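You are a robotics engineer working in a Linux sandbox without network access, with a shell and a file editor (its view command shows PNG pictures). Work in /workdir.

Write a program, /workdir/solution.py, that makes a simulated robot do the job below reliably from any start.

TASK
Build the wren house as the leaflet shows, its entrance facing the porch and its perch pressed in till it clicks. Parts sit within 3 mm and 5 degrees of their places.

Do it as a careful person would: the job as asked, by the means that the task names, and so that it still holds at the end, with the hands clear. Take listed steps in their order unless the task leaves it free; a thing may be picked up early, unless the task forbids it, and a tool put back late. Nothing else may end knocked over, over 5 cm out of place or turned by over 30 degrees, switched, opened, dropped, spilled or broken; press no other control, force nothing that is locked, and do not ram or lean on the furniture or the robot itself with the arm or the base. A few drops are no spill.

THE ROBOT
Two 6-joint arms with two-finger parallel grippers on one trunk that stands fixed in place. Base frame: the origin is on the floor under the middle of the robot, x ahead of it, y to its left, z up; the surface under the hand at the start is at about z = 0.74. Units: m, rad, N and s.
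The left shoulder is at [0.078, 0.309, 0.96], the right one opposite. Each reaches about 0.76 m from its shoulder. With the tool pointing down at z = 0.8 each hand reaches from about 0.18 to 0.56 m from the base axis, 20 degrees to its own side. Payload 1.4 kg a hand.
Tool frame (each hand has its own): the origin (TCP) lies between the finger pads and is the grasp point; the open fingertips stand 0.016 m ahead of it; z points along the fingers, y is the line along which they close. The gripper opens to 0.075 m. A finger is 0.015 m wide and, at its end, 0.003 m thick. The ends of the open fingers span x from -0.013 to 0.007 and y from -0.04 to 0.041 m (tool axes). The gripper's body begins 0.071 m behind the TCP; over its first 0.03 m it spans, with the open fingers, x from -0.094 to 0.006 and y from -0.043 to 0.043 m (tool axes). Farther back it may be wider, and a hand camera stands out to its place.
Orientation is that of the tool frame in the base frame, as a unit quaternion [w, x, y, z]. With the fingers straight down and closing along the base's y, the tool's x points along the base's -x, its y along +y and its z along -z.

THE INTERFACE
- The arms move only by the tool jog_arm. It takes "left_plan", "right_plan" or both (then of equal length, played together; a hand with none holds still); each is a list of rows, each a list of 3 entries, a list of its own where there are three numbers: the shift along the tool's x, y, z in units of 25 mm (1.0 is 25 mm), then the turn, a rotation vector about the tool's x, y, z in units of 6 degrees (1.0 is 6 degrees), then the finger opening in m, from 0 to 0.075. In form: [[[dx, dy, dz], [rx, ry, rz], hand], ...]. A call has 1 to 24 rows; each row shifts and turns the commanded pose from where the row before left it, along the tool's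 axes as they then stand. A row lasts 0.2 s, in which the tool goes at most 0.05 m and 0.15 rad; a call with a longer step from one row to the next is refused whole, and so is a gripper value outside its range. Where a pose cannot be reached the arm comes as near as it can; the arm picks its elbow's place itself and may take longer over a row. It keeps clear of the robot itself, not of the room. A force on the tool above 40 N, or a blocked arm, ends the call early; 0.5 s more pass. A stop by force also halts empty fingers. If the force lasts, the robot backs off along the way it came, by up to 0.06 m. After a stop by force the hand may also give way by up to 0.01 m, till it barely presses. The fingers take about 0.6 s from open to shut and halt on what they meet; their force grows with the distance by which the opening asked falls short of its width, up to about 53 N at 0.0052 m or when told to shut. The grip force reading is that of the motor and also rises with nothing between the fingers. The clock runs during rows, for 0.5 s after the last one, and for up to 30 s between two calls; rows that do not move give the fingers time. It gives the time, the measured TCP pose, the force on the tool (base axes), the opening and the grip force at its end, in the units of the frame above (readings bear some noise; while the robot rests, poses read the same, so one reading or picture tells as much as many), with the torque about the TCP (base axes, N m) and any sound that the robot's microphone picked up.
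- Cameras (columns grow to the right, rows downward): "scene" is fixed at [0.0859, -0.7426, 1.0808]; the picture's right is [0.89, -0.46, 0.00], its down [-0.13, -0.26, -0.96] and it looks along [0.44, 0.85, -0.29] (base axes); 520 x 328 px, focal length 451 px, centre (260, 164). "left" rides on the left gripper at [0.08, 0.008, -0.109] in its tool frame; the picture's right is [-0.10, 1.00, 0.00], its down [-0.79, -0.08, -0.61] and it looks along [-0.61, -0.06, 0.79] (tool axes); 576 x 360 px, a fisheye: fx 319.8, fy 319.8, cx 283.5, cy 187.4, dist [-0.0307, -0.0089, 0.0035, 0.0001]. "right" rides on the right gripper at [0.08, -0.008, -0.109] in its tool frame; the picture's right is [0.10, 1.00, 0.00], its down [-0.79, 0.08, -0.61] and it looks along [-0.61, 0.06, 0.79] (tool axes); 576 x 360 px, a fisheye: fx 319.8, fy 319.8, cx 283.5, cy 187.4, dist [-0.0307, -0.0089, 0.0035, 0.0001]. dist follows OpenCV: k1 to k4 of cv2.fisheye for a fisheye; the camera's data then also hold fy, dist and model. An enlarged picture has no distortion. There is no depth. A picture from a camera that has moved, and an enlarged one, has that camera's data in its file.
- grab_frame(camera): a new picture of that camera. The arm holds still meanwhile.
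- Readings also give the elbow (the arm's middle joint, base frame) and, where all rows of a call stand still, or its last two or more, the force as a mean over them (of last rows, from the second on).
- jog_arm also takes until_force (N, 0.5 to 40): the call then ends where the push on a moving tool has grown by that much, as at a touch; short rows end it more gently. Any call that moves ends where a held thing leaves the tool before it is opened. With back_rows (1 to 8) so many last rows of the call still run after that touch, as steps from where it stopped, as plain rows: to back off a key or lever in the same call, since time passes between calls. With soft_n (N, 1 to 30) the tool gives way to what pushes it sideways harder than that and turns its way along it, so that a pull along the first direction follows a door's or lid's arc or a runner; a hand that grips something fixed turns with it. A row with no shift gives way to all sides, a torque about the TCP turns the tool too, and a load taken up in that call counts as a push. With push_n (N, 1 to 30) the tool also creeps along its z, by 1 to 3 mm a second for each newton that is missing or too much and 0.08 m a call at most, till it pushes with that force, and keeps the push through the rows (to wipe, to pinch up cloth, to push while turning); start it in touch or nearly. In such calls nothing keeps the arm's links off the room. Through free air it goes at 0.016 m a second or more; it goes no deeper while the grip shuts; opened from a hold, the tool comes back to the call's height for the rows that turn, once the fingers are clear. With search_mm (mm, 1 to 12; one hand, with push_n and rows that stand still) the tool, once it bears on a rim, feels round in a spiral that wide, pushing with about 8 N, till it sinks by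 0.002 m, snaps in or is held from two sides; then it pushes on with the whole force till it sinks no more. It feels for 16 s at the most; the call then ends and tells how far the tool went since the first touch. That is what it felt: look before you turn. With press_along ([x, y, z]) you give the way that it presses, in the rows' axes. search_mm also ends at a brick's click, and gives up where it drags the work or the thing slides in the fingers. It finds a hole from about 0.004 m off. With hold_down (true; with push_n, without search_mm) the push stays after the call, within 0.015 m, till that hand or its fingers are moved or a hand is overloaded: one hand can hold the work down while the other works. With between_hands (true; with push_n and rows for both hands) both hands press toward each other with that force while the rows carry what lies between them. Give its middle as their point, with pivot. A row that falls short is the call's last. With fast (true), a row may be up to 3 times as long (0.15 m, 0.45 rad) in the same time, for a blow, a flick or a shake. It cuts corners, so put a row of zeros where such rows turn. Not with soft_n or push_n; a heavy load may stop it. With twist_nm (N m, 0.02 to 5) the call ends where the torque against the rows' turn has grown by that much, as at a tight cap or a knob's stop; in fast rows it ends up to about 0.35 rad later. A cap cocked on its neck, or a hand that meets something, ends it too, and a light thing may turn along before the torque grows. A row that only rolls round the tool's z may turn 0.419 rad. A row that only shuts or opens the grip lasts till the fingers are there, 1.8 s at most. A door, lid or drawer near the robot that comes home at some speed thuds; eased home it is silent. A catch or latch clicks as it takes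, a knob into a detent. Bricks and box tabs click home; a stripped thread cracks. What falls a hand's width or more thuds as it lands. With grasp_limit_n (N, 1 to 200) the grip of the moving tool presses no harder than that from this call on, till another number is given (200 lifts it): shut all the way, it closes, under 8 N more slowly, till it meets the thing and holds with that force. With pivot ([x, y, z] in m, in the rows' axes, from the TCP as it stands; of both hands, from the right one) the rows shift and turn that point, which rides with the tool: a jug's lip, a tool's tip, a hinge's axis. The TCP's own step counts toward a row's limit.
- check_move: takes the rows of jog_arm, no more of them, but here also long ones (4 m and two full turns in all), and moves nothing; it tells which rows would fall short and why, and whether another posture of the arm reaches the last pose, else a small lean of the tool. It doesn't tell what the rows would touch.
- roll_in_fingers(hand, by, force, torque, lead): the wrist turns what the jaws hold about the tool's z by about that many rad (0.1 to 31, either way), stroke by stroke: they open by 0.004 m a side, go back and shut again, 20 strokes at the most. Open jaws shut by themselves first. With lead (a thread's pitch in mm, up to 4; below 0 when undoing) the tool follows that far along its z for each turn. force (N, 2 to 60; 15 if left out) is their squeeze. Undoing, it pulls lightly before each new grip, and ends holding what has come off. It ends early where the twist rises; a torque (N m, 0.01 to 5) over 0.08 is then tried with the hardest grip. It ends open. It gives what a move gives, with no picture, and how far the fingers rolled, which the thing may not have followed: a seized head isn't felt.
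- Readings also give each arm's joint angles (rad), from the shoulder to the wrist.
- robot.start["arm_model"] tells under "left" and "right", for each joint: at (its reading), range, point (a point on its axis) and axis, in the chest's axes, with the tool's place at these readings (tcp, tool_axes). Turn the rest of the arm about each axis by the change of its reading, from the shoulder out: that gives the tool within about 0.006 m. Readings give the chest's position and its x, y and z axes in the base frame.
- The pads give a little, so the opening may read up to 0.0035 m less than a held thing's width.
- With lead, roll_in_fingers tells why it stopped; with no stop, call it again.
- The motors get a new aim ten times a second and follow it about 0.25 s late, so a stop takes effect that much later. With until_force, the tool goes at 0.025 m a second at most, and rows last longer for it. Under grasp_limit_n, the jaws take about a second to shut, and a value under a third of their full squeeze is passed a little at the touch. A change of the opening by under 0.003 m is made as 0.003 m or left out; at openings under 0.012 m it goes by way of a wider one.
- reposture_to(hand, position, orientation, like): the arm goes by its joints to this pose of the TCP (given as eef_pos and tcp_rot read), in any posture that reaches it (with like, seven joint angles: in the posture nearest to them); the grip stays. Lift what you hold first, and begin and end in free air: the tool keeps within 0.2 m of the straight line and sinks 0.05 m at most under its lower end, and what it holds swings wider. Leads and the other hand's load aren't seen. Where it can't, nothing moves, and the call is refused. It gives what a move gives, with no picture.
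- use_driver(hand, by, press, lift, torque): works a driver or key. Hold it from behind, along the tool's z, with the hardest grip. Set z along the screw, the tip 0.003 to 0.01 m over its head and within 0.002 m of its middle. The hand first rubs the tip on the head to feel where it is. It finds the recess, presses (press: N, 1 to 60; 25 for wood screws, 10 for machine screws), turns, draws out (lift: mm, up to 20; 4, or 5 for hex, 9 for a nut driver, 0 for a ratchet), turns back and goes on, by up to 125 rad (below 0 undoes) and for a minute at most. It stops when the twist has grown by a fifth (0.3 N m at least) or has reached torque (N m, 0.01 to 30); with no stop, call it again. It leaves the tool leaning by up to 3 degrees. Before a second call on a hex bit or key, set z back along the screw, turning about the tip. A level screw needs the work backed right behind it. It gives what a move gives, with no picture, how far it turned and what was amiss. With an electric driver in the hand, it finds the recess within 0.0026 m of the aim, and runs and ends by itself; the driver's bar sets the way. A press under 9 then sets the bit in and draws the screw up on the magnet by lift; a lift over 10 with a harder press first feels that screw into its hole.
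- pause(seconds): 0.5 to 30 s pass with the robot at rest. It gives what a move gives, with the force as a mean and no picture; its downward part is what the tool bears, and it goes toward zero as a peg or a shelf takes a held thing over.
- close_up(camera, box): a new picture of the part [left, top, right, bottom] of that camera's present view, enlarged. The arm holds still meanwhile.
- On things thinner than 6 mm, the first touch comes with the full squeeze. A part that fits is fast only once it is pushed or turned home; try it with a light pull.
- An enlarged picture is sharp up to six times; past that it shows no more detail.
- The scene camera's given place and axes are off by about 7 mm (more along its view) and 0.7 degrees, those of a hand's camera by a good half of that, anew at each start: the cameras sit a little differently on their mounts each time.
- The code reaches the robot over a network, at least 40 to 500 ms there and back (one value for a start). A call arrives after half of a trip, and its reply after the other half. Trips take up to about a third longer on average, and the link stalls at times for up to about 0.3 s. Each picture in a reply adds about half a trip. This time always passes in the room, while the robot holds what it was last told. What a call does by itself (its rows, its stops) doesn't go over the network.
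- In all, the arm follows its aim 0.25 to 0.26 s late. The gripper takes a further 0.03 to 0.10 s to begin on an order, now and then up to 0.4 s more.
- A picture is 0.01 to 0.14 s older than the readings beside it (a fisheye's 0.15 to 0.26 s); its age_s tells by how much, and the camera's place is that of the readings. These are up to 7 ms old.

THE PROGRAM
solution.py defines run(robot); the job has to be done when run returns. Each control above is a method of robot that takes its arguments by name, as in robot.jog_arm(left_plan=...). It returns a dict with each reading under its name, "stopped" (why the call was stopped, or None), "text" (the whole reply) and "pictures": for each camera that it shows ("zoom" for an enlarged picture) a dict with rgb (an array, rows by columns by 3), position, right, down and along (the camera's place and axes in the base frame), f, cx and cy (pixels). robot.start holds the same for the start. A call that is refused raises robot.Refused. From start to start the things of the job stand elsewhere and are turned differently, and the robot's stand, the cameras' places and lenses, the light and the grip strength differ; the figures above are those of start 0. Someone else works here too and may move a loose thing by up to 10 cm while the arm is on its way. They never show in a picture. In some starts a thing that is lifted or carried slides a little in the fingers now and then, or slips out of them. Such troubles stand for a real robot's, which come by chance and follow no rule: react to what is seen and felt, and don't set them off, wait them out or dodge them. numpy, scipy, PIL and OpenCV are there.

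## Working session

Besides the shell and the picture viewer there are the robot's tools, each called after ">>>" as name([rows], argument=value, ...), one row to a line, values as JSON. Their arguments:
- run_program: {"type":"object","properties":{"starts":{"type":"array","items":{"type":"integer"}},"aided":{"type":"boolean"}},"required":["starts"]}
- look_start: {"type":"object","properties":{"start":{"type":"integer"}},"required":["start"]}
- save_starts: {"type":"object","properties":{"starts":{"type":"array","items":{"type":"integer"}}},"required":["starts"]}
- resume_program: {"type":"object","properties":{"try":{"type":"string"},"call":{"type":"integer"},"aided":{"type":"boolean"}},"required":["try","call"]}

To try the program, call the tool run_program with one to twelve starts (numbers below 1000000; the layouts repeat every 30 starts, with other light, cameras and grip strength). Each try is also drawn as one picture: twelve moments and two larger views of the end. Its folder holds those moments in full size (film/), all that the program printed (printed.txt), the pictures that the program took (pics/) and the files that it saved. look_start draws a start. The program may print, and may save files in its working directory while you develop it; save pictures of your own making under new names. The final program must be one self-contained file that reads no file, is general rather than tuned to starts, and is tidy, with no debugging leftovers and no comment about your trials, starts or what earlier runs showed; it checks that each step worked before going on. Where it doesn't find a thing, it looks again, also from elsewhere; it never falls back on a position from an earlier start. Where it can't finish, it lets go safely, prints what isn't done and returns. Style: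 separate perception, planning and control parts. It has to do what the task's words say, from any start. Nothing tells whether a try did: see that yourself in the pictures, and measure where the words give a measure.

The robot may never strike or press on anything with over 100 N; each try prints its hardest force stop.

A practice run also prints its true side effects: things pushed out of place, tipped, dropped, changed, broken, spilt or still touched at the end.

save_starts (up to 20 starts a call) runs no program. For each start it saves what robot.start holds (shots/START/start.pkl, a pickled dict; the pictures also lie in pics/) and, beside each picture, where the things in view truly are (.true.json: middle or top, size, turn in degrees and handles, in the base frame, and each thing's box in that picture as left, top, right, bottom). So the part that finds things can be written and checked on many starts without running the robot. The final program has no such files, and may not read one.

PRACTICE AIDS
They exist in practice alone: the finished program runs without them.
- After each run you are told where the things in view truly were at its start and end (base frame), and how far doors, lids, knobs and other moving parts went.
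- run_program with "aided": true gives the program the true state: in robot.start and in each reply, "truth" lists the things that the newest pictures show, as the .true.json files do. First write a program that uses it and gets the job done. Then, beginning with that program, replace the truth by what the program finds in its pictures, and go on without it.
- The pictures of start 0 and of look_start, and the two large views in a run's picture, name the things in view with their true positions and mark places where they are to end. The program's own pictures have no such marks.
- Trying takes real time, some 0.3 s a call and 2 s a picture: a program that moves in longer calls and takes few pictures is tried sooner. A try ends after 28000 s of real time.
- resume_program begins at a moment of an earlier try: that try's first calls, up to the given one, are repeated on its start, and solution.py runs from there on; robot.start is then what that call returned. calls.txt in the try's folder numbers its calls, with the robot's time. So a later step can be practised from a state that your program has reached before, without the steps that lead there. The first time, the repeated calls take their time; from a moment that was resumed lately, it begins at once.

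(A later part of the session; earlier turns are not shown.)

```bash
cd /workdir/src; cat e_reach.py g_control.py
```

```text
from b_parts import *

# ======================================================================================================================
# Planning: what an arm can reach and what it would touch
# ======================================================================================================================


class Kinematics:
    """One arm (a yaw, three pitches, a swing and a roll) in closed form, for arrays of poses or of angles."""

    JOINTS = [0, 1, 3, 4, 5, 6]
    SQUARE = np.array([0, 0, np.pi / 2, np.pi / 2, np.pi / 2, 0])
    WORKING = np.array([0, 0.7, 1.3, 1.0, np.pi / 2, 0])

    def __init__(self, start, hand):
        model = start["arm_model"][hand]
        at, points, axes = (np.array(model[key])[self.JOINTS] for key in ("at", "point", "axis"))
        self.lo, self.hi = np.array(model["range"])[self.JOINTS].T
        T = pose(None, start["chest position"])
        for i, change in enumerate(self.SQUARE - at):
            R = rot(unit(axes[i]) * change)
            T, points[i], axes[i] = T @ pose(R, points[i] - R @ points[i]), apply(T, points[i]), T[:3, :3] @ axes[i]
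        self.sign = np.sign([axes[0, 2], 1, 1, 1, -axes[4, 0], -axes[5, 2]])
        self.base = np.array([points[0, 0], points[0, 1], points[1, 2]])
        self.offset = points[1, 0] - points[0, 0]
        self.upper = points[2, 2] - points[1, 2]
        self.fore = (points[3] - points[2]) * [1, 0, 1]
        self.drop = points[3, 2] - points[4, 2]
        self.tcp = DOWN[:3, :3] @ (apply(T, model["tcp"]) - [points[5, 0], points[5, 1], points[4, 2]]) * [1, 0, 1]

    def links(self, q):
        """The tool's pose; the places of the shoulder, the elbow and the two wrist joints; the links' axes."""
        a = (np.asarray(q) - self.SQUARE) * self.sign
        yaw = spin(2, a[..., 0])
        axes = [yaw @ spin(1, a[..., 1:k].sum(-1)) for k in (2, 3, 4)]
        points = [self.base + self.offset * yaw[..., 0]]
        for R, link in zip(axes, ([0, 0, self.upper], self.fore, [0, 0, -self.drop])):
            points.append(points[-1] + R @ np.asarray(link, float))
        T = np.zeros(a.shape[:-1] + (4, 4))
        T[..., :3, :3] = axes[2] @ spin(0, -a[..., 4]) @ spin(2, -a[..., 5]) @ DOWN[:3, :3]
        T[..., :3, 3], T[..., 3, 3] = points[-1] + T[..., :3, :3] @ self.tcp, 1
        return T, points, axes

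    def forward(self, q):
        return self.links(q)[0]

    def inverse(self, T):
        """The joint angles, and how far the elbow is from straight: below 0 where the pose is out of reach."""
        wrist = T[..., :3, 3] - T[..., :3, :3] @ self.tcp - self.base
        yaw = np.arctan2(wrist[..., 1], wrist[..., 0])
        R = spin(2, -yaw) @ T[..., :3, :3] @ DOWN[:3, :3]
        pitch = np.arctan2(R[..., 0, 2], R[..., 2, 2])
        swing = np.arcsin(np.clip(R[..., 1, 2], -1, 1))
        roll = -np.arctan2(R[..., 1, 0], R[..., 1, 1])
        r = np.hypot(wrist[..., 0], wrist[..., 1]) - self.offset + self.drop * np.sin(pitch)
        z = wrist[..., 2] + self.drop * np.cos(pitch)
        fore = np.linalg.norm(self.fore)
        bend = (r * r + z * z - self.upper ** 2 - fore ** 2) / (2 * self.upper * fore)
        elbow = np.arccos(np.clip(bend, -1, 1))
        shoulder = np.arctan2(r, z) - np.arctan2(fore * np.sin(elbow), self.upper + fore * np.cos(elbow))
        elbow = elbow - np.arctan2(self.fore[0], self.fore[2])
        q = np.stack([yaw, shoulder, elbow, pitch - shoulder - elbow, swing, roll], -1) * self.sign + self.SQUARE
        return q, 2 * (1 - bend)

    def margin(self, q):
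        return np.minimum(q - self.lo, self.hi - q).min(-1)

    def sag(self, q):
        """The torques (N m) of the arm's own weight on its joints, roughly."""
        T, points, axes = self.links(q)
        weights = [(9.8, 1, (points[0] + points[1]) / 2), (10.8, 2, (points[1] + 2 * points[2]) / 3),
                   (3.9, 3, points[3]), (6.9, 4, T[..., :3, 3] + T[..., :3, :3] @ [-0.04, 0, -0.1])]
        hinges = [axes[0][..., 1]] * 3 + [-axes[2][..., 0]]
        torques = np.zeros(np.shape(q))
        for joint, (hinge, point) in enumerate(zip(hinges, points), 1):
            for weight, last, centre in weights:
                if joint <= last:
                    lever = centre - point
                    torques[..., joint] += weight * (lever[..., 0] * hinge[..., 1] - lever[..., 1] * hinge[..., 0])
        return torques * self.sign

    def spheres(self, q):
        """Centres and radii of spheres round the links from the shoulder to the wrist."""
        _, (shoulder, elbow, knuckle, wrist), (_, fore, drop) = self.links(q)
        centres = [shoulder + (elbow - shoulder) * s for s in (0, 0.25, 0.5, 0.75, 1)]
        centres += [knuckle - fore[..., 0] * s for s in (0.24, 0.18, 0.12, 0.06, 0)]
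        centres += [wrist + drop[..., 0] * s for s in (0, 0.065)]
        return np.stack(centres, -2), np.array([50] * 6 + [42] * 4 + [40, 48]) * MM


def hand_spheres():
    """Spheres round the hand: centres with the fingers shut, radii with room to spare, and their finger's side."""
    rows = []
    for side in (-1, 1):
        for z in (16, 12, 6, -2, -12, -24, -36, -48, -61):
            back, thick = (np.interp(-z, -FINGER[:, 0], FINGER[:, k]) for k in (1, 2))
            spare = np.interp(-z, (-6, 60), (1.2, 4))
            for x in np.linspace(back, 6, 2 + int((6 - back) / (10 + 3 * spare))):
                rows += [(x, side * (spare - 1.2), z, spare, side), (x, side * thick, z, spare, side)]
    rows += [(x, y, -83, 17, 0) for x in (-86, -58, -30, -2) for y in (-38, 0, 38)]
    rows += [(-44, 0, -125, 38, 0), (0, 0, -112, 12, 0), (25, 0, -112, 12, 0), (50, 0, -112, 13, 0), (82, 0, -112, 25, 0)]
    rows = np.array(rows, float)
    return rows[:, :3] * MM, rows[:, 3] * MM, rows[:, 4]


HAND_CENTRES, HAND_RADII, HAND_SIDES = hand_spheres()


def hand_centres(tools, gaps):
    opened = np.multiply.outer(np.broadcast_to(gaps, len(tools)) / 2, np.outer(HAND_SIDES, (0, 1, 0)))
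    return apply(tools, HAND_CENTRES + opened)


def clearance(centres, radii, bodies, cap=0.02):
    """For each row of spheres, its least distance to the bodies, a list of (shape, pose), up to cap."""
    radii = np.broadcast_to(radii, centres.shape[1])
    least = np.full(len(centres), cap)
    lo, hi = (centres - radii[:, None]).min(1) - cap, (centres + radii[:, None]).max(1) + cap
    for shape, T in bodies:
        corners = apply(T, np.vstack(shape.corners))
        near = np.flatnonzero(((lo < corners.max(0)) & (hi > corners.min(0))).all(1))
        local = apply(inv(T), centres[near])
        outside = np.linalg.norm(local - np.clip(local, shape.lo, shape.hi), axis=2)
        row, column = np.nonzero(outside < radii + cap)
        if len(row):
            inside = np.min([(local[row, column] @ p[:, :3].T + p[:, 3]).max(1) for p in shape.solids], axis=0)
            distance = np.where(outside[row, column] > 0, np.maximum(inside, outside[row, column]), inside)
            np.minimum.at(least, near[row], distance - radii[column])
    return least


class Grips:
    """The ways to take a part: the tool's poses in its frame, the widths held, the openings before, and costs."""

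    def __init__(self, shape, rows):
        tools, widths, openings, costs = (np.array(column) for column in zip(*rows))
        if len(LIKE_TURNS[shape]) == 1:
            tools = np.concatenate([tools, [self.flipped(T) for T in tools]])
            widths, openings, costs = (np.tile(a, 2) for a in (widths, openings, costs))
        self.tools, self.widths, self.openings, self.costs = tools, widths * MM, openings * MM, costs
        if shape is not FLOOR:
            keep = clearance(hand_centres(tools, self.widths + 3 * MM), HAND_RADII, [(shape, SAME)]) > 0
            self.tools, self.widths, self.openings, self.costs = (
                a[keep] for a in (self.tools, self.widths, self.openings, self.costs))

    @staticmethod
    def flipped(T):
        """The same grip with the camera on the other side."""
        touch = apply(T, (0, 0, 0.011)) * [1, 1, 0]
        return pose(None, touch) @ turn("z", 180) @ pose(None, -touch) @ T


def pinch(x, y, tip, heading, tilt):
    """The tool from above, its pads at x, y and its lowest point at the height tip; tilt raises the camera's side."""
    T = turn("z", heading) @ DOWN @ turn("y", tilt)
    ends = apply(T, np.array([(6, 0, 16), (-5, 0, 16), (-8.5, 0, 12)]) * MM)
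    return pose(T[:3, :3], np.array([x, y, tip]) * MM - np.r_[apply(T, (0, 0, 0.011))[:2], ends[:, 2].min()])


def grip_table():
    def lean(tilt):
        return 0.3 * (tilt / 40) ** 2

    def board(spots):
        return [(pinch(x, 0, tip, 0, t), 10, 34, lean(t) + abs(x) / 60) for x, tip in spots for t in range(-60, 46, 15)]

    gable = board([(0, 99), (-24, 93), (24, 93), (-42, 72), (42, 72)])
    gable += [(pinch(0, 0, RIDGE + 1.6, 90, t), 6, 26, 1.2 + lean(t)) for t in (-35, -25, -15)]
    tilts = (-45, -35, -25, -12, 0, 12, 24, 34)
    panel = [(pinch(x, 0, 9.6, 0, t), 14, 34, lean(t) + abs(x) / 80) for x in (-22, -4, 8) for t in tilts]
    panel += [(pinch(-9, 0, 9.6, 90, t), 60, 75, 0.5 + lean(t)) for t in tilts[:-1]]
    beam = [(pinch(0, y, 9, 90, t), 46, 64, lean(t) + abs(y) / 80) for y in (-25, 0, 25) for t in tilts]
    perch = [(pinch(-17, 0, -4.4, 180, t), 12, 26, lean(t - 35)) for t in (26, 32, 37, 45, 52)]
    perch += [(pinch(x, 0, -4.4, heading, t), 12, opening, extra + lean(t)) for heading in (0, 180) for t in (-40, -20, 0)
              for x, opening, extra in ((-17, 26, 0.3), (-7, 20, 0.8), (-29, 20, 0.8))]
    perch += [(pinch(-13.5, 0, -4.4, heading, t), 45, 56, 1 + lean(t)) for heading in (90, -90) for t in (-35, -20, 0)]
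    floor = [(pinch(x, y, -12, heading, t), width, width + 7.5, lean(2 * t) + extra)
             for x, y, heading, width, extra in ((-65.25, 0, 90, 19.5, 0), (65.25, 0, 90, 19.5, 0),
                                                 (0, 62.75, 0, 14.5, 0), (0, -77.75, 0, 44.5, 0.1))
             for t in (-35, -20, 0)]
    table = {PLAIN: gable, ENTRANCE: gable, WALL: board([(0, 66), (-24, 66), (24, 66)]), PANEL: panel, BEAM: beam,
             PERCH: perch, FLOOR: floor}
    return {shape: Grips(shape, rows) for shape, rows in table.items()}


def finished_house(*but):
    """(shape, pose) of the floor and of all that goes on it but for these shapes, in the floor's frame."""
    return [(FLOOR, SAME)] + [(shape, place) for shape in PLACES if shape not in but for place in PLACES[shape]]


def backing_poses():
    """Tool poses, in the floor's frame, with the shut fingers just behind the plain gable, opposite the perch."""
    tools = np.array([shift(0, 57, PERCH_HEIGHT) @ turn("z", swing) @ turn("x", 90 + slant) @ turn("z", roll) @ shift(z=-16)
                      for swing in (-50, -25, 0, 25, 50) for slant in (20, 32, 44, 56) for roll in range(0, 360, 30)])
    back = shift(y=5) @ tools
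    ground = [(FURNITURE[1][0], shift(-500, 0, -BENCH - 18))]
    return tools[clearance(hand_centres(back, 0.0), HAND_RADII, finished_house() + ground) > 0]


GRIPS, BACKINGS = grip_table(), backing_poses()
from f_plan import *

# ======================================================================================================================
# Control: the arms, the fingers and the cameras
# ======================================================================================================================

OPEN, SHUT = 0.075, 0.0
FINGER_BOX = [118, 60, 458, 330]


def read_pose(reply, hand):
    w, x, y, z = reply[hand + "_tcp_rot"]
    return pose(Rotation.from_quat([x, y, z, w]).as_matrix(), reply[hand + "_eef_pos"])


class Drive:
    """The lost motion in an arm's joints: friction holds a motor back from its command, and play a link from its
    motor, whose angle is read."""

    FRICTION = np.radians([0.05, 0.17, 0.08, 0.23, 0.3, 0.22])
    PLAY = np.radians([0.15, 0.04, 0.01, 0.01, 0.04, 0.03])

    def __init__(self, reading):
        self.reading, self.drag, self.slack = reading, np.zeros(6), np.zeros(6)

    @property
    def angles(self):
        return self.reading - self.slack

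    def steps(self, path):
        """The steps of the command that take the links along a path of angles."""
        steps, lost = np.diff(np.vstack([self.angles, path]), axis=0), self.drag + self.slack
        for step in steps:
            more = (np.sign(step) * (self.FRICTION + self.PLAY) - lost) * np.minimum(np.abs(step) / np.radians(0.04), 1)
            lost += more
            step += more
        return steps

    def note(self, reading, steps=()):
        """Takes in a reading and the steps that the command has made since the last one."""
        motions = np.zeros((len(steps) + 1, 6))
        for motion, step in zip(motions, steps):
            drag = np.clip(self.drag + step, -self.FRICTION, self.FRICTION)
            motion[:], self.drag = step - (drag - self.drag), drag
        surplus, shares = reading - self.reading - motions.sum(0), np.abs(motions) + 1e-9
        for motion in motions + surplus * shares / shares.sum(0):
            self.slack = np.clip(self.slack + motion, -self.PLAY, self.PLAY)
        self.reading, self.drag = reading, np.clip(self.drag - surplus / 2, -self.FRICTION, self.FRICTION)


class Control:
    """Talks to the robot and passes its readings on to the scene. The poses that it is given are true ones."""

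    def __init__(self, robot):
        self.robot, start = robot, robot.start
        self.mounts = {hand: inv(read_pose(start, hand)) @ camera_of(start["pictures"][hand]) for hand in HANDS}
        self.scene = Scene({hand: Kinematics(start, hand) for hand in HANDS}, self.mounts)
        self.lenses = {hand: View(start["pictures"][hand], (0, 0), hand, None, OPEN) for hand in HANDS}
        self.first_pictures = {hand: [start["pictures"][hand]] for hand in HANDS}
        self.casts, self.clicked = {}, False
        self.openings = {hand: float(np.clip(start[hand + "_finger_gap"], SHUT, OPEN)) for hand in HANDS}
        self.drives = {hand: Drive(self.scene.arms[hand].inverse(read_pose(start, hand))[0]) for hand in HANDS}
        self._note(start, {})

    def _note(self, reply, steps):
        self.reply = reply
        self.clicked |= "click" in reply["text"].lower()
        for hand, drive in self.drives.items():
            drive.note(self.scene.arms[hand].inverse(read_pose(reply, hand))[0], steps.get(hand, ()))
            if reply.get("stopped"):
                drive.drag[:] = 0
            self.scene.arm_moved(hand, drive.angles)
            self.scene.gap[hand] = max(reply[hand + "_finger_gap"], 0.0)

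    def _rows(self, hand, steps):
        tools = self.scene.arms[hand].forward(np.cumsum(np.vstack([self.drives[hand].reading, steps]), axis=0))
        twists = np.array([twist_of(step) for step in inv(tools[:-1]) @ tools[1:]]).round(7)
        return [[(x[:3] / 0.025).tolist(), (x[3:] / np.radians(6)).tolist(), self.openings[hand]] for x in twists]

    def _play(self, paths, **options):
        """Plays a path of joint angles, one set for each row, with each hand named; tells whether it ran through."""
        steps = {hand: self.drives[hand].steps(path) for hand, path in paths.items()}
        for first in range(0, max(map(len, paths.values())), 24):
            batch = {hand: steps[hand][first:first + 24] for hand in paths}
            try:
                reply = self.robot.jog_arm(**{hand + "_plan": self._rows(hand, batch[hand]) for hand in paths}, **options)
            except self.robot.Refused as refusal:
                raise Setback(f"a move was refused: {refusal}")
            self._note(reply, {} if reply["stopped"] else batch)
            self._check_loads()
            if reply["stopped"]:
                return False
        return True

    def _check_loads(self):
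        for hand in HANDS:
            load = self.scene.load(hand)
            if load is not None and self.openings[hand] == SHUT and self.scene.gap[hand] < 0.003:
                self.scene.lose(load)
                raise Setback(f"the {load.shape.name} slipped out of the fingers")

    def follow(self, hand, way):
        """Goes along a route, easing into and out of each of its legs."""
        arm, path = self.scene.arms[hand], []
        longest = np.array([0.03 if self.scene.load(hand) else 0.04, 0.13])
        for a, b in zip(way, way[1:]):
            tools = arm.forward(np.linspace(a, b, 13))
            steps = np.array([twist_of(step) for step in inv(tools[:-1]) @ tools[1:]]).reshape(-1, 2, 3)
            rows = 12 * (np.linalg.norm(steps, axis=2) / longest).max()
            count = np.arange(1, int(np.ceil(rows)) + 3)
            shares = np.minimum(np.minimum(count, count[::-1]), 3)
            path += list(a + np.cumsum(shares)[:, None] / shares.sum() * (b - a))
        if not self._play({hand: path + path[-1:]}):
            raise Setback(f"the {hand} arm was stopped on its way: {self.reply['stopped']}")

    def line(self, hand, tools, step):
        """Joint readings on straight lines through these poses of a tool, at most step apart."""
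        now = self.scene.tool(hand)
        poses = []
        for T in tools:
            poses += list(between(now, T, int(max(travel(now, T) / step, apart(now, T)[1] / 6)) + 1))
            now = T
        if self.scene.margin(hand, np.array(poses)).min() < 0.3:
            raise Setback("a straight move is out of reach")
        return self.scene.angles(hand, np.array(poses))

    def move(self, hand, *tools, step=0.012, **options):
        """Goes straight to one pose after another; tells whether nothing stopped it."""
        path = list(self.line(hand, tools, step))
        return self._play({hand: path + path[-1:]}, **options)

    def settle(self, hand, tool, miss, tolerance):
        """Goes straight to a pose and corrects till miss() is within the tolerance, as far as friction allows."""
        for _ in range(5):
            if not self.move(hand, tool):
                raise Setback(f"the {hand} hand met something: {self.reply['stopped']}")
            if miss() < tolerance:
                break

    def nudge(self, shifts):
        """Shifts the command of each hand named by a vector in the base frame; tells whether nothing stopped it."""
        targets = {hand: self.scene.angles(hand, pose(None, vector) @ self.scene.tool(hand)) for hand, vector in shifts.items()}
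        return self._play({hand: [q] * 3 for hand, q in targets.items()})

    def fingers(self, hand, opening):
        opening = float(min(opening, OPEN))
        if opening != self.openings[hand]:
            self.openings[hand] = opening
            self._play({hand: [self.scene.q[hand]]})

    def force(self, hand):
        return np.array(self.reply.get(hand + "_mean force", self.reply[hand + "_force"]))

    def box_round(self, hand, points):
        """The part of a hand's picture that shows these points, or None if that is most of it."""
        lens = self.lenses[hand]
        pixels = lens.project(apply(inv(self.scene.tool(hand) @ self.scene.mounts[hand]), points))
        half = np.maximum((pixels.max(0) - pixels.min(0)).max() / 2 + 30, 90)
        if 2 * half > lens.size[1] - 20:
            return None
        middle = np.clip((pixels.max(0) + pixels.min(0)) / 2, half, lens.size - half)
        return [int(v) for v in np.r_[middle - half, middle + half]]

    def look(self, hand, box=None):
        """A view from a hand's camera, whole or of that box."""
        reply = self.robot.grab_frame(camera=hand) if box is None else self.robot.close_up(camera=hand, box=box)
        picture = reply["pictures"][hand if box is None else "zoom"]
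        if len(self.first_pictures[hand]) < 4:
            self.first_pictures[hand].append(picture)
            self.casts[hand] = colour_cast(self.first_pictures[hand])
        self.drives[hand].note(self.scene.arms[hand].inverse(camera_of(picture) @ inv(self.mounts[hand]))[0])
        self.scene.arm_moved(hand, self.drives[hand].angles)
        return View(picture, self.casts[hand], hand, self.scene.q[hand], self.scene.gap[hand])
```

```bash
cd /workdir/src; cat d_scene.py
```

```text
from c_vision import *
from e_reach import *

# ======================================================================================================================
# Perception: where the things and the hands truly are
# ======================================================================================================================


class Thing:
    """A thing of the job. local is its pose in the frame of what it is on: None, another thing, or a hand's name.

    A missing thing is no longer at that pose, or has not been found yet.
    """

    def __init__(self, shape, on=None, local=None):
        self.shape, self.on, self.local, self.missing, self.rows = shape, on, local, local is None, None

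    @property
    def held(self):
        return self.on in HANDS


class Scene:
    """One Kalman filter for the errors of both arms' readings and for the poses of the things.

    An arm's error has five parts: joint offsets, sag under the arm's weight, a small wander that is forgotten as
    the arm moves on, a shift of its base, and a twist of its tool.
    """

    OFFSET, SAG, WANDER, BASE, TOOL = slice(0, 6), slice(6, 12), slice(12, 18), slice(18, 21), slice(21, 27)
    USUAL_SAG = np.radians([0, 0.1, 0.15, 1.0, 1.0, 0])
    ARM_DOUBT = np.r_[np.radians([1.5, 1.5, 1.5, 2.5, 2.5, 2.5]), np.radians([0, 0.15, 0.2, 0.6, 0.6, 0]),
                      np.radians([0.06, 0.06, 0.08, 0.15, 0.15, 0.15]), np.array([2, 2, 4]) * MM,
                      np.array([1.5, 1.5, 1.5]) * MM, np.radians([0.4, 0.4, 0.4])]
    SIGHT_DOUBT = doubt(0.15, 0.08)
    SURPRISE = 40.0

    def __init__(self, arms, mounts):
        self.arms, self.mounts = arms, dict(mounts)
        self.house, self.rack, self.tray, self.leaflet = (Thing(shape) for shape in (FLOOR, RACK, TRAY, LEAFLET))
        self.parts = [Thing(shape, self.rack, slot) for shape, slot in RACK_SLOTS]
        self.parts += [Thing(shape) for shape in (PANEL, PANEL, BEAM, PERCH)]
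        self.things = [self.house, self.rack, self.tray, self.leaflet] + self.parts
        self.things += [Thing(BLOCK, self.tray, BLOCK_SPOT), Thing(BORDER, self.tray, SAME)]
        size = len(self.ARM_DOUBT)
        self.arm_rows = {hand: np.arange(size) + k * size for k, hand in enumerate(HANDS)}
        for k, thing in enumerate(self.things):
            thing.rows = np.arange(6) + 2 * size + 6 * k
        self.covariance = np.diag(np.r_[self.ARM_DOUBT, self.ARM_DOUBT, np.ones(6 * len(self.things))] ** 2)
        self.errors = {hand: np.zeros(size) for hand in HANDS}
        for errors in self.errors.values():
            errors[self.SAG] = self.USUAL_SAG
        self.q, self.gap = {}, {}

    # ---- the arms

    def bias(self, hand, q):
        e = self.errors[hand]
        return e[self.OFFSET] + e[self.WANDER] + e[self.SAG] * self.arms[hand].sag(q)

    def tool(self, hand, q=None):
        """The true pose of a tool when its joints read q."""
        q, e = self.q[hand] if q is None else q, self.errors[hand]
        return pose(None, e[self.BASE]) @ self.arms[hand].forward(q + self.bias(hand, q)) @ twist(e[self.TOOL])

    def posture(self, hand, tools):
        e = self.errors[hand]
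        return self.arms[hand].inverse(pose(None, -e[self.BASE]) @ tools @ inv(twist(e[self.TOOL])))

    def angles(self, hand, tools):
        """The readings at which a tool truly has these poses."""
        true = self.posture(hand, tools)[0]
        return true - self.bias(hand, true - self.bias(hand, true))

    def margin(self, hand, tools):
        """About how many degrees these poses of a tool leave to the ends of its arm's joints."""
        arm, (true, bend) = self.arms[hand], self.posture(hand, tools)
        read = true - self.bias(hand, Kinematics.WORKING)
        return np.degrees(np.min([arm.margin(read), arm.margin(true) + 0.03, bend], axis=0))

    def arm_moved(self, hand, q):
        if hand in self.q:
            kept = np.exp(-np.linalg.norm(q - self.q[hand]) / 0.4)
            rows = self.arm_rows[hand][self.WANDER]
            self.errors[hand][self.WANDER] *= kept
            self.covariance[rows] *= kept
            self.covariance[:, rows] *= kept
            self.covariance[rows, rows] += (1 - kept ** 2) * self.ARM_DOUBT[self.WANDER] ** 2
        self.q[hand] = q

    def _tool_slopes(self, hand):
        """How the twist of a tool changes with each of its arm's errors."""
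        q, arm = self.q[hand], self.arms[hand]
        true = q + self.bias(hand, q)
        T = arm.forward(true)
        joints = np.array([twist_of(D) for D in inv(T) @ arm.forward(true + 1e-6 * np.eye(6))]).T / 1e-6
        return np.c_[joints, joints * arm.sag(q), joints, np.r_[T[:3, :3].T, np.zeros((3, 3))], np.eye(6)]

    def place_views(self, views):
        for view in views:
            view.tool = self.tool(view.hand, view.q)
            view.camera = view.tool @ self.mounts[view.hand]

    def find_fingers(self, view):
        """Measures how a camera sits on its hand from a picture of the open fingers; tells whether that worked."""
        group, given = [(view.fingers, SAME)], inv(self.mounts[view.hand])
        view.camera, view.tool = SAME, None
        fit = Fit([view], group, align_by_colour(view, group, given, 5.5), doubt(8, 0.4), reach=24, prior=given)
        if fit.share > 0.75:
            self.mounts[view.hand] = inv(fit.pose)
        return fit.share > 0.75

    # ---- the things

    def where(self, thing):
        if thing.on is None or thing.local is None:
            return thing.local
        frame = self.tool(thing.on) if thing.held else self.where(thing.on)
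        return None if frame is None else frame @ thing.local

    def load(self, hand):
        return next((thing for thing in self.things if thing.on == hand), None)

    def root(self, thing):
        return thing.on if isinstance(thing.on, Thing) else thing

    def group(self, thing):
        return [(thing.shape, SAME)] + [(other.shape, other.local) for other in self.things if other.on is thing]

    def bodies(self, *but):
        """(shape, pose) of all things whose place is known, but for these and what is on them."""
        found = [(thing.shape, self.where(thing)) for thing in self.things
                 if not any(other is thing or other is thing.on for other in but if other is not None)]
        return [(shape, T) for shape, T in found if T is not None]

    def put(self, thing, on, T, covariance):
        """Gives a thing a new pose T in the base frame and forgets how it was tied to other estimates."""
        thing.on, thing.local, thing.missing = on, SAME, False
        thing.local = inv(self.where(thing)) @ T
        self.covariance[thing.rows] = 0
        self.covariance[:, thing.rows] = 0
        self.covariance[np.ix_(thing.rows, thing.rows)] = covariance

    def loosen(self, thing, covariance):
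        self.covariance[np.ix_(thing.rows, thing.rows)] += covariance

    def attach(self, part, place):
        part.on, part.local = self.house, place

    def lose(self, thing):
        if thing.local is not None:
            self.put(thing, None, self.where(thing), doubt(50, 30))
        thing.missing = True

    def grasp(self, thing, hand):
        """The fingers have shut on a thing and drawn it to their middle."""
        local = inv(self.tool(hand)) @ self.where(thing)
        self.put(thing, hand, self.where(thing), carry_over(local) @ doubt(1, 1.5) @ carry_over(local).T)

    def _sight_slopes(self, hand, thing):
        """How a thing's twist, as a hand's camera sees it, changes with each number in the filter."""
        H = np.zeros((6, len(self.covariance)))
        H[:, thing.rows] = np.eye(6)
        T = self.where(thing)
        for arm, sign in ((hand, -1), (thing.on, 1)):
            if arm in HANDS:
                H[:, self.arm_rows[arm]] += sign * carry_over(inv(self.tool(arm)) @ T) @ self._tool_slopes(arm)
        return H

    def sight_doubt(self, hand, thing):
        H = self._sight_slopes(hand, thing)
        return H @ self.covariance @ H.T + self.SIGHT_DOUBT

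    def _weigh(self, hand, thing, fit):
        """The twist from a thing's expected pose to its likeliest one after a fit, and how surprising that is."""
        stiffness = np.linalg.inv(self.sight_doubt(hand, thing))
        seen = twist_of(inv(self.where(thing)) @ fit.pose)
        x = np.linalg.solve(stiffness + fit.information, fit.information @ seen + fit.pull)
        return x, x @ stiffness @ x + (x - seen) @ fit.information @ (x - seen) - 2 * fit.pull @ (x - seen)

    def _update(self, hand, thing, fit):
        H, stiffness = self._sight_slopes(hand, thing), np.linalg.inv(self.sight_doubt(hand, thing))
        gain = self.covariance @ H.T @ stiffness
        change = gain @ self._weigh(hand, thing, fit)[0]
        self.covariance -= gain @ (np.linalg.inv(stiffness) - np.linalg.inv(stiffness + fit.information)) @ gain.T
        self.covariance = (self.covariance + self.covariance.T) / 2
        for arm in HANDS:
            self.errors[arm] += change[self.arm_rows[arm]]
        for other in self.things:
            if other.local is not None and self.root(other) is other:
                other.local = other.local @ twist(change[other.rows])

    def _accept(self, hand, thing, fit):
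        """Takes a fit into the filter: as the thing where it was, else as lying elsewhere, else as at any angle."""
        if not thing.missing and self._weigh(hand, thing, fit)[1] < self.SURPRISE:
            return self._update(hand, thing, fit)
        T = None if thing.held else self.resting_pose(thing, fit.pose)
        if T is not None:
            self.put(thing, None, T, level_doubt(T, (30, 30, 0.3), (0.15, 0.15, 15)))
        if T is None or self._weigh(hand, thing, fit)[1] > self.SURPRISE:
            self.put(thing, thing.on, fit.pose, doubt(10, 6))
        self._update(hand, thing, fit)

    def support(self, point):
        """The height in mm of what lies under a point: the house's floor, the tray or the bench."""
        for thing in (self.house, self.tray):
            if thing.local is not None and not thing.held:
                local = apply(inv(thing.local), point)
                if ((local > thing.shape.lo) & (local < thing.shape.hi))[:2].all():
                    return BENCH + RESTS[thing.shape][0][2, 3] / MM
        return TRAY_TOP if self.tray.local is None else BENCH

    def resting_pose(self, thing, T):
        """The pose near T in which a thing would lie squarely on what is under it, if there is one."""
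        for rest in RESTS[thing.shape]:
            up = T[:3, :3] @ rest[2, :3]
            if up[2] > np.cos(np.radians(10)):
                height = self.support(apply(T, thing.shape.middle)) if thing in self.parts else BENCH
                return pose(rot(np.cross(up, [0, 0, 1])) @ T[:3, :3], np.r_[T[:2, 3], rest[2, 3] + height * MM])
        return None

    def _fit(self, views, thing, guess, covariance):
        lever = thing.shape.radius * np.sqrt(np.trace(covariance[3:, 3:]))
        pixels = np.sqrt(np.trace(covariance[:3, :3]) + lever ** 2) * views[0].f[0] / np.linalg.norm(
            apply(guess, thing.shape.middle) - views[0].camera[:3, 3])
        return Fit(views, self.group(thing), guess, covariance, self.bodies(thing), reach=np.clip(2 * pixels, 7, 24))

    def _begin(self, views):
        self.arm_moved(views[0].hand, views[0].q)
        self.place_views(views)

    def sight(self, views, thing, twins=False):
        """Measures a thing near where it is expected, in views from one camera pose. Gives the fit, or None."""
        thing = self.root(thing)
        if thing.missing:
            return None
        self._begin(views)
        hand, expected = views[0].hand, self.where(thing)
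        slack = doubt(1.5, 1) if thing.held else level_doubt(expected, (2, 2, 0.3), (0.2, 0.2, 1.5))
        covariance = self.sight_doubt(hand, thing) + slack
        guesses = [expected] + (twin_poses(thing.shape, expected) if twins else [])
        fit = best_fit(self._fit(views, thing, guess, covariance) for guess in guesses)
        if fit.share < 0.75:
            guess = align_by_colour(views[0], self.group(thing), expected, 12, self.bodies(thing))
            fit = best_fit([fit, self._fit(views, thing, guess, covariance + doubt(3, 3))])
        sure = np.trace(covariance[:3, :3]) < (6 * MM) ** 2 and self._weigh(hand, thing, fit)[1] < self.SURPRISE
        if fit.share < (0.5 if sure else 0.7) or fit.count < (25 if sure else 60):
            return None
        self._accept(hand, thing, fit)
        return fit

    def _candidate(self, views, thing, rests):
        """The best good fit of a thing anywhere in views from one camera pose, lying in one of these ways, or None."""
        self.place_views(views)
        group = self.group(thing)
        anchor, S = group[-1] if thing is self.rack else group[0]
        alike = (anchor.main_colour, "orange") if anchor is PERCH else (anchor.main_colour,)
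        known = [(shape, T) for shape, T in self.bodies(thing) if shape.main_colour in alike or shape is LEAFLET]
        step, guesses, solid = anchor.radius / 10, [], [body for body in known if body[0] is not BORDER]
        for rest in rests:
            rest = shift(z=BENCH if thing in (self.house, self.rack) else TRAY_TOP - 3) @ rest
            middle = apply(rest @ S, anchor.middle)
            spots = coloured_spots(views[0], anchor.main_colour, middle[2], step, known)
            if anchor is PERCH:
                spots = spots[cdist(spots, [self.where(near)[:2, 3] for near in (thing, self.tray) if near.local is not None]).min(1) < 0.21]
            if len(spots) > 12:
                rest = pose(None, -middle * [1, 1, 0]) @ rest
                headings = np.arange(0, 180 if thing.shape in (FLOOR, PANEL, BEAM) else 360, 12)
                guesses += guess_poses(views[:1], group, rest, spots, headings, step, 6 if anchor is PERCH else 3, solid)
        fits = [self._fit(views, thing, T, level_doubt(T, (1.5 * step / MM, 1.5 * step / MM, 6), (2, 2, 8))) for T in guesses]
        fits = [fit for fit in fits if views[0].filling(anchor, fit.pose @ S, known) > 0.35]
        fit = best_fit(fits)
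        if fit is None or fit.share < 0.4:
            return None
        fit = best_fit([fit] + [self._fit(views, thing, T, level_doubt(T, 6, (2, 2, 4))) for T in twin_poses(thing.shape, fit.pose)])
        contour = sum((~Outline(view, group, fit.pose, whole=True).crease).sum() for view in views)
        return fit if fit.share > 0.65 and fit.count > 0.45 * contour else None

    def _perch_in_block(self, view):
        """The fit of the perch standing in its block, if the view shows no dark hole there; else None."""
        perch, top = self.parts[-1], self.tray.local @ BLOCK_SPOT @ RESTS[PERCH][1]
        self.place_views([view])
        P = apply(inv(view.camera) @ top, np.mgrid[0:1, -12:13:3, -12:13:3].reshape(3, -1).T * MM)
        if not view.inside(view.project(P)).all() or hidden(P, placed(self.bodies(perch) + view.own_hand(), inv(view.camera))).any():
            return None
        light = sample(view.rgb, view.project(P)[None])[0].max(1)
        fit = self._fit([view], perch, top, doubt(2, 1.5))
        return fit if light.min() > 0.4 * np.median(light) and fit.share > 0.5 else None

    def search(self, views, thing, rests):
        """Looks for a thing all over each of the views, lying in one of these ways. Gives the best fit, or None."""
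        fit = best_fit(map(self._perch_in_block, views)) if thing.shape is PERCH and not self.tray.missing else None
        fit = fit or best_fit(self._candidate([view], thing, rests) for view in views)
        if fit is not None:
            self._begin([fit.outlines[0].view])
            self._accept(fit.outlines[0].view.hand, thing, fit)
        return fit

    def search_wide(self, views, thing, middle, spread, headings, step):
        """Looks for the tray or the leaflet round a spot, in views from several poses, none of which may show all of it."""
        self.place_views(views)
        spots = middle + np.mgrid[-spread:spread:step, -spread:spread:step].reshape(2, -1).T
        guesses = guess_poses(views, [(thing.shape, SAME)], shift(z=BENCH) @ RESTS[thing.shape][0], spots,
                              range(*headings, 6), step, 3, self.bodies(thing))
        fits = [Fit(views, self.group(thing), G, level_doubt(G, (15, 15, 1), (0.3, 0.3, 5)), self.bodies(thing), reach=24)
                for T in guesses for G in [T] + twin_poses(thing.shape, T)]
        fit = max(fits, key=lambda f: f.count, default=None)
        if fit is None or fit.share < 0.3 or fit.count < 30:
            return None
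        self.put(thing, None, fit.pose, level_doubt(fit.pose, (3, 3, 0.5), (0.2, 0.2, 1)))
        return fit

    def take_stock(self, views):
        """Finds all the things in views from several poses: first those that show how the arms err."""
        present, roof = dict(self.q), [part for part in self.parts if part.shape in (PANEL, BEAM)]
        left, right = ([view for view in views if view.hand == hand] for hand in HANDS)

        def measure(thing, first):
            fit = self.search(first, thing, RESTS[thing.shape][:1]) if thing.missing else None
            for view in first + [view for view in views if view not in first]:
                if fit is None or view is not fit.outlines[0].view:
                    self.sight([view], thing)

        measure(self.house, right + left)
        measure(self.rack, left)
        for part in roof:
            measure(part, right)
        spots = [part.local[:2, 3] for part in roof if not part.missing]
        if spots and self.tray.missing:
            self.search_wide(right, self.tray, np.mean(spots, axis=0), 0.12, (0, 180), 0.012)
        if self.leaflet.missing:
            self.search_wide(views, self.leaflet, np.array([0.66, 0.05]), 0.26, (-120, -59), 0.02)
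        if not self.tray.missing:
            measure(self.tray, right)
            self.search(right, self.parts[-1], RESTS[PERCH][:1])
        for hand, q in present.items():
            self.arm_moved(hand, q)


def best_fit(fits):
    return max((fit for fit in fits if fit is not None), key=lambda fit: fit.merit, default=None)


def level_doubt(T, mm, degrees):
    """doubt, with the figures given along the base's axes, for a thing at T."""
    turned = np.kron(np.eye(2), T[:3, :3].T)
    return turned @ doubt(mm, degrees) @ turned.T


def twin_poses(shape, T):
    """The poses in which a shape looks much, but not quite, as at T."""
    middle = pose(None, shape.middle)
    turns = {FLOOR: (90, 180, 270), PANEL: (180,), PERCH: (180,), TRAY: (180,)}.get(shape, ())
    return [T @ middle @ turn("z", a) @ inv(middle) for a in turns]
```

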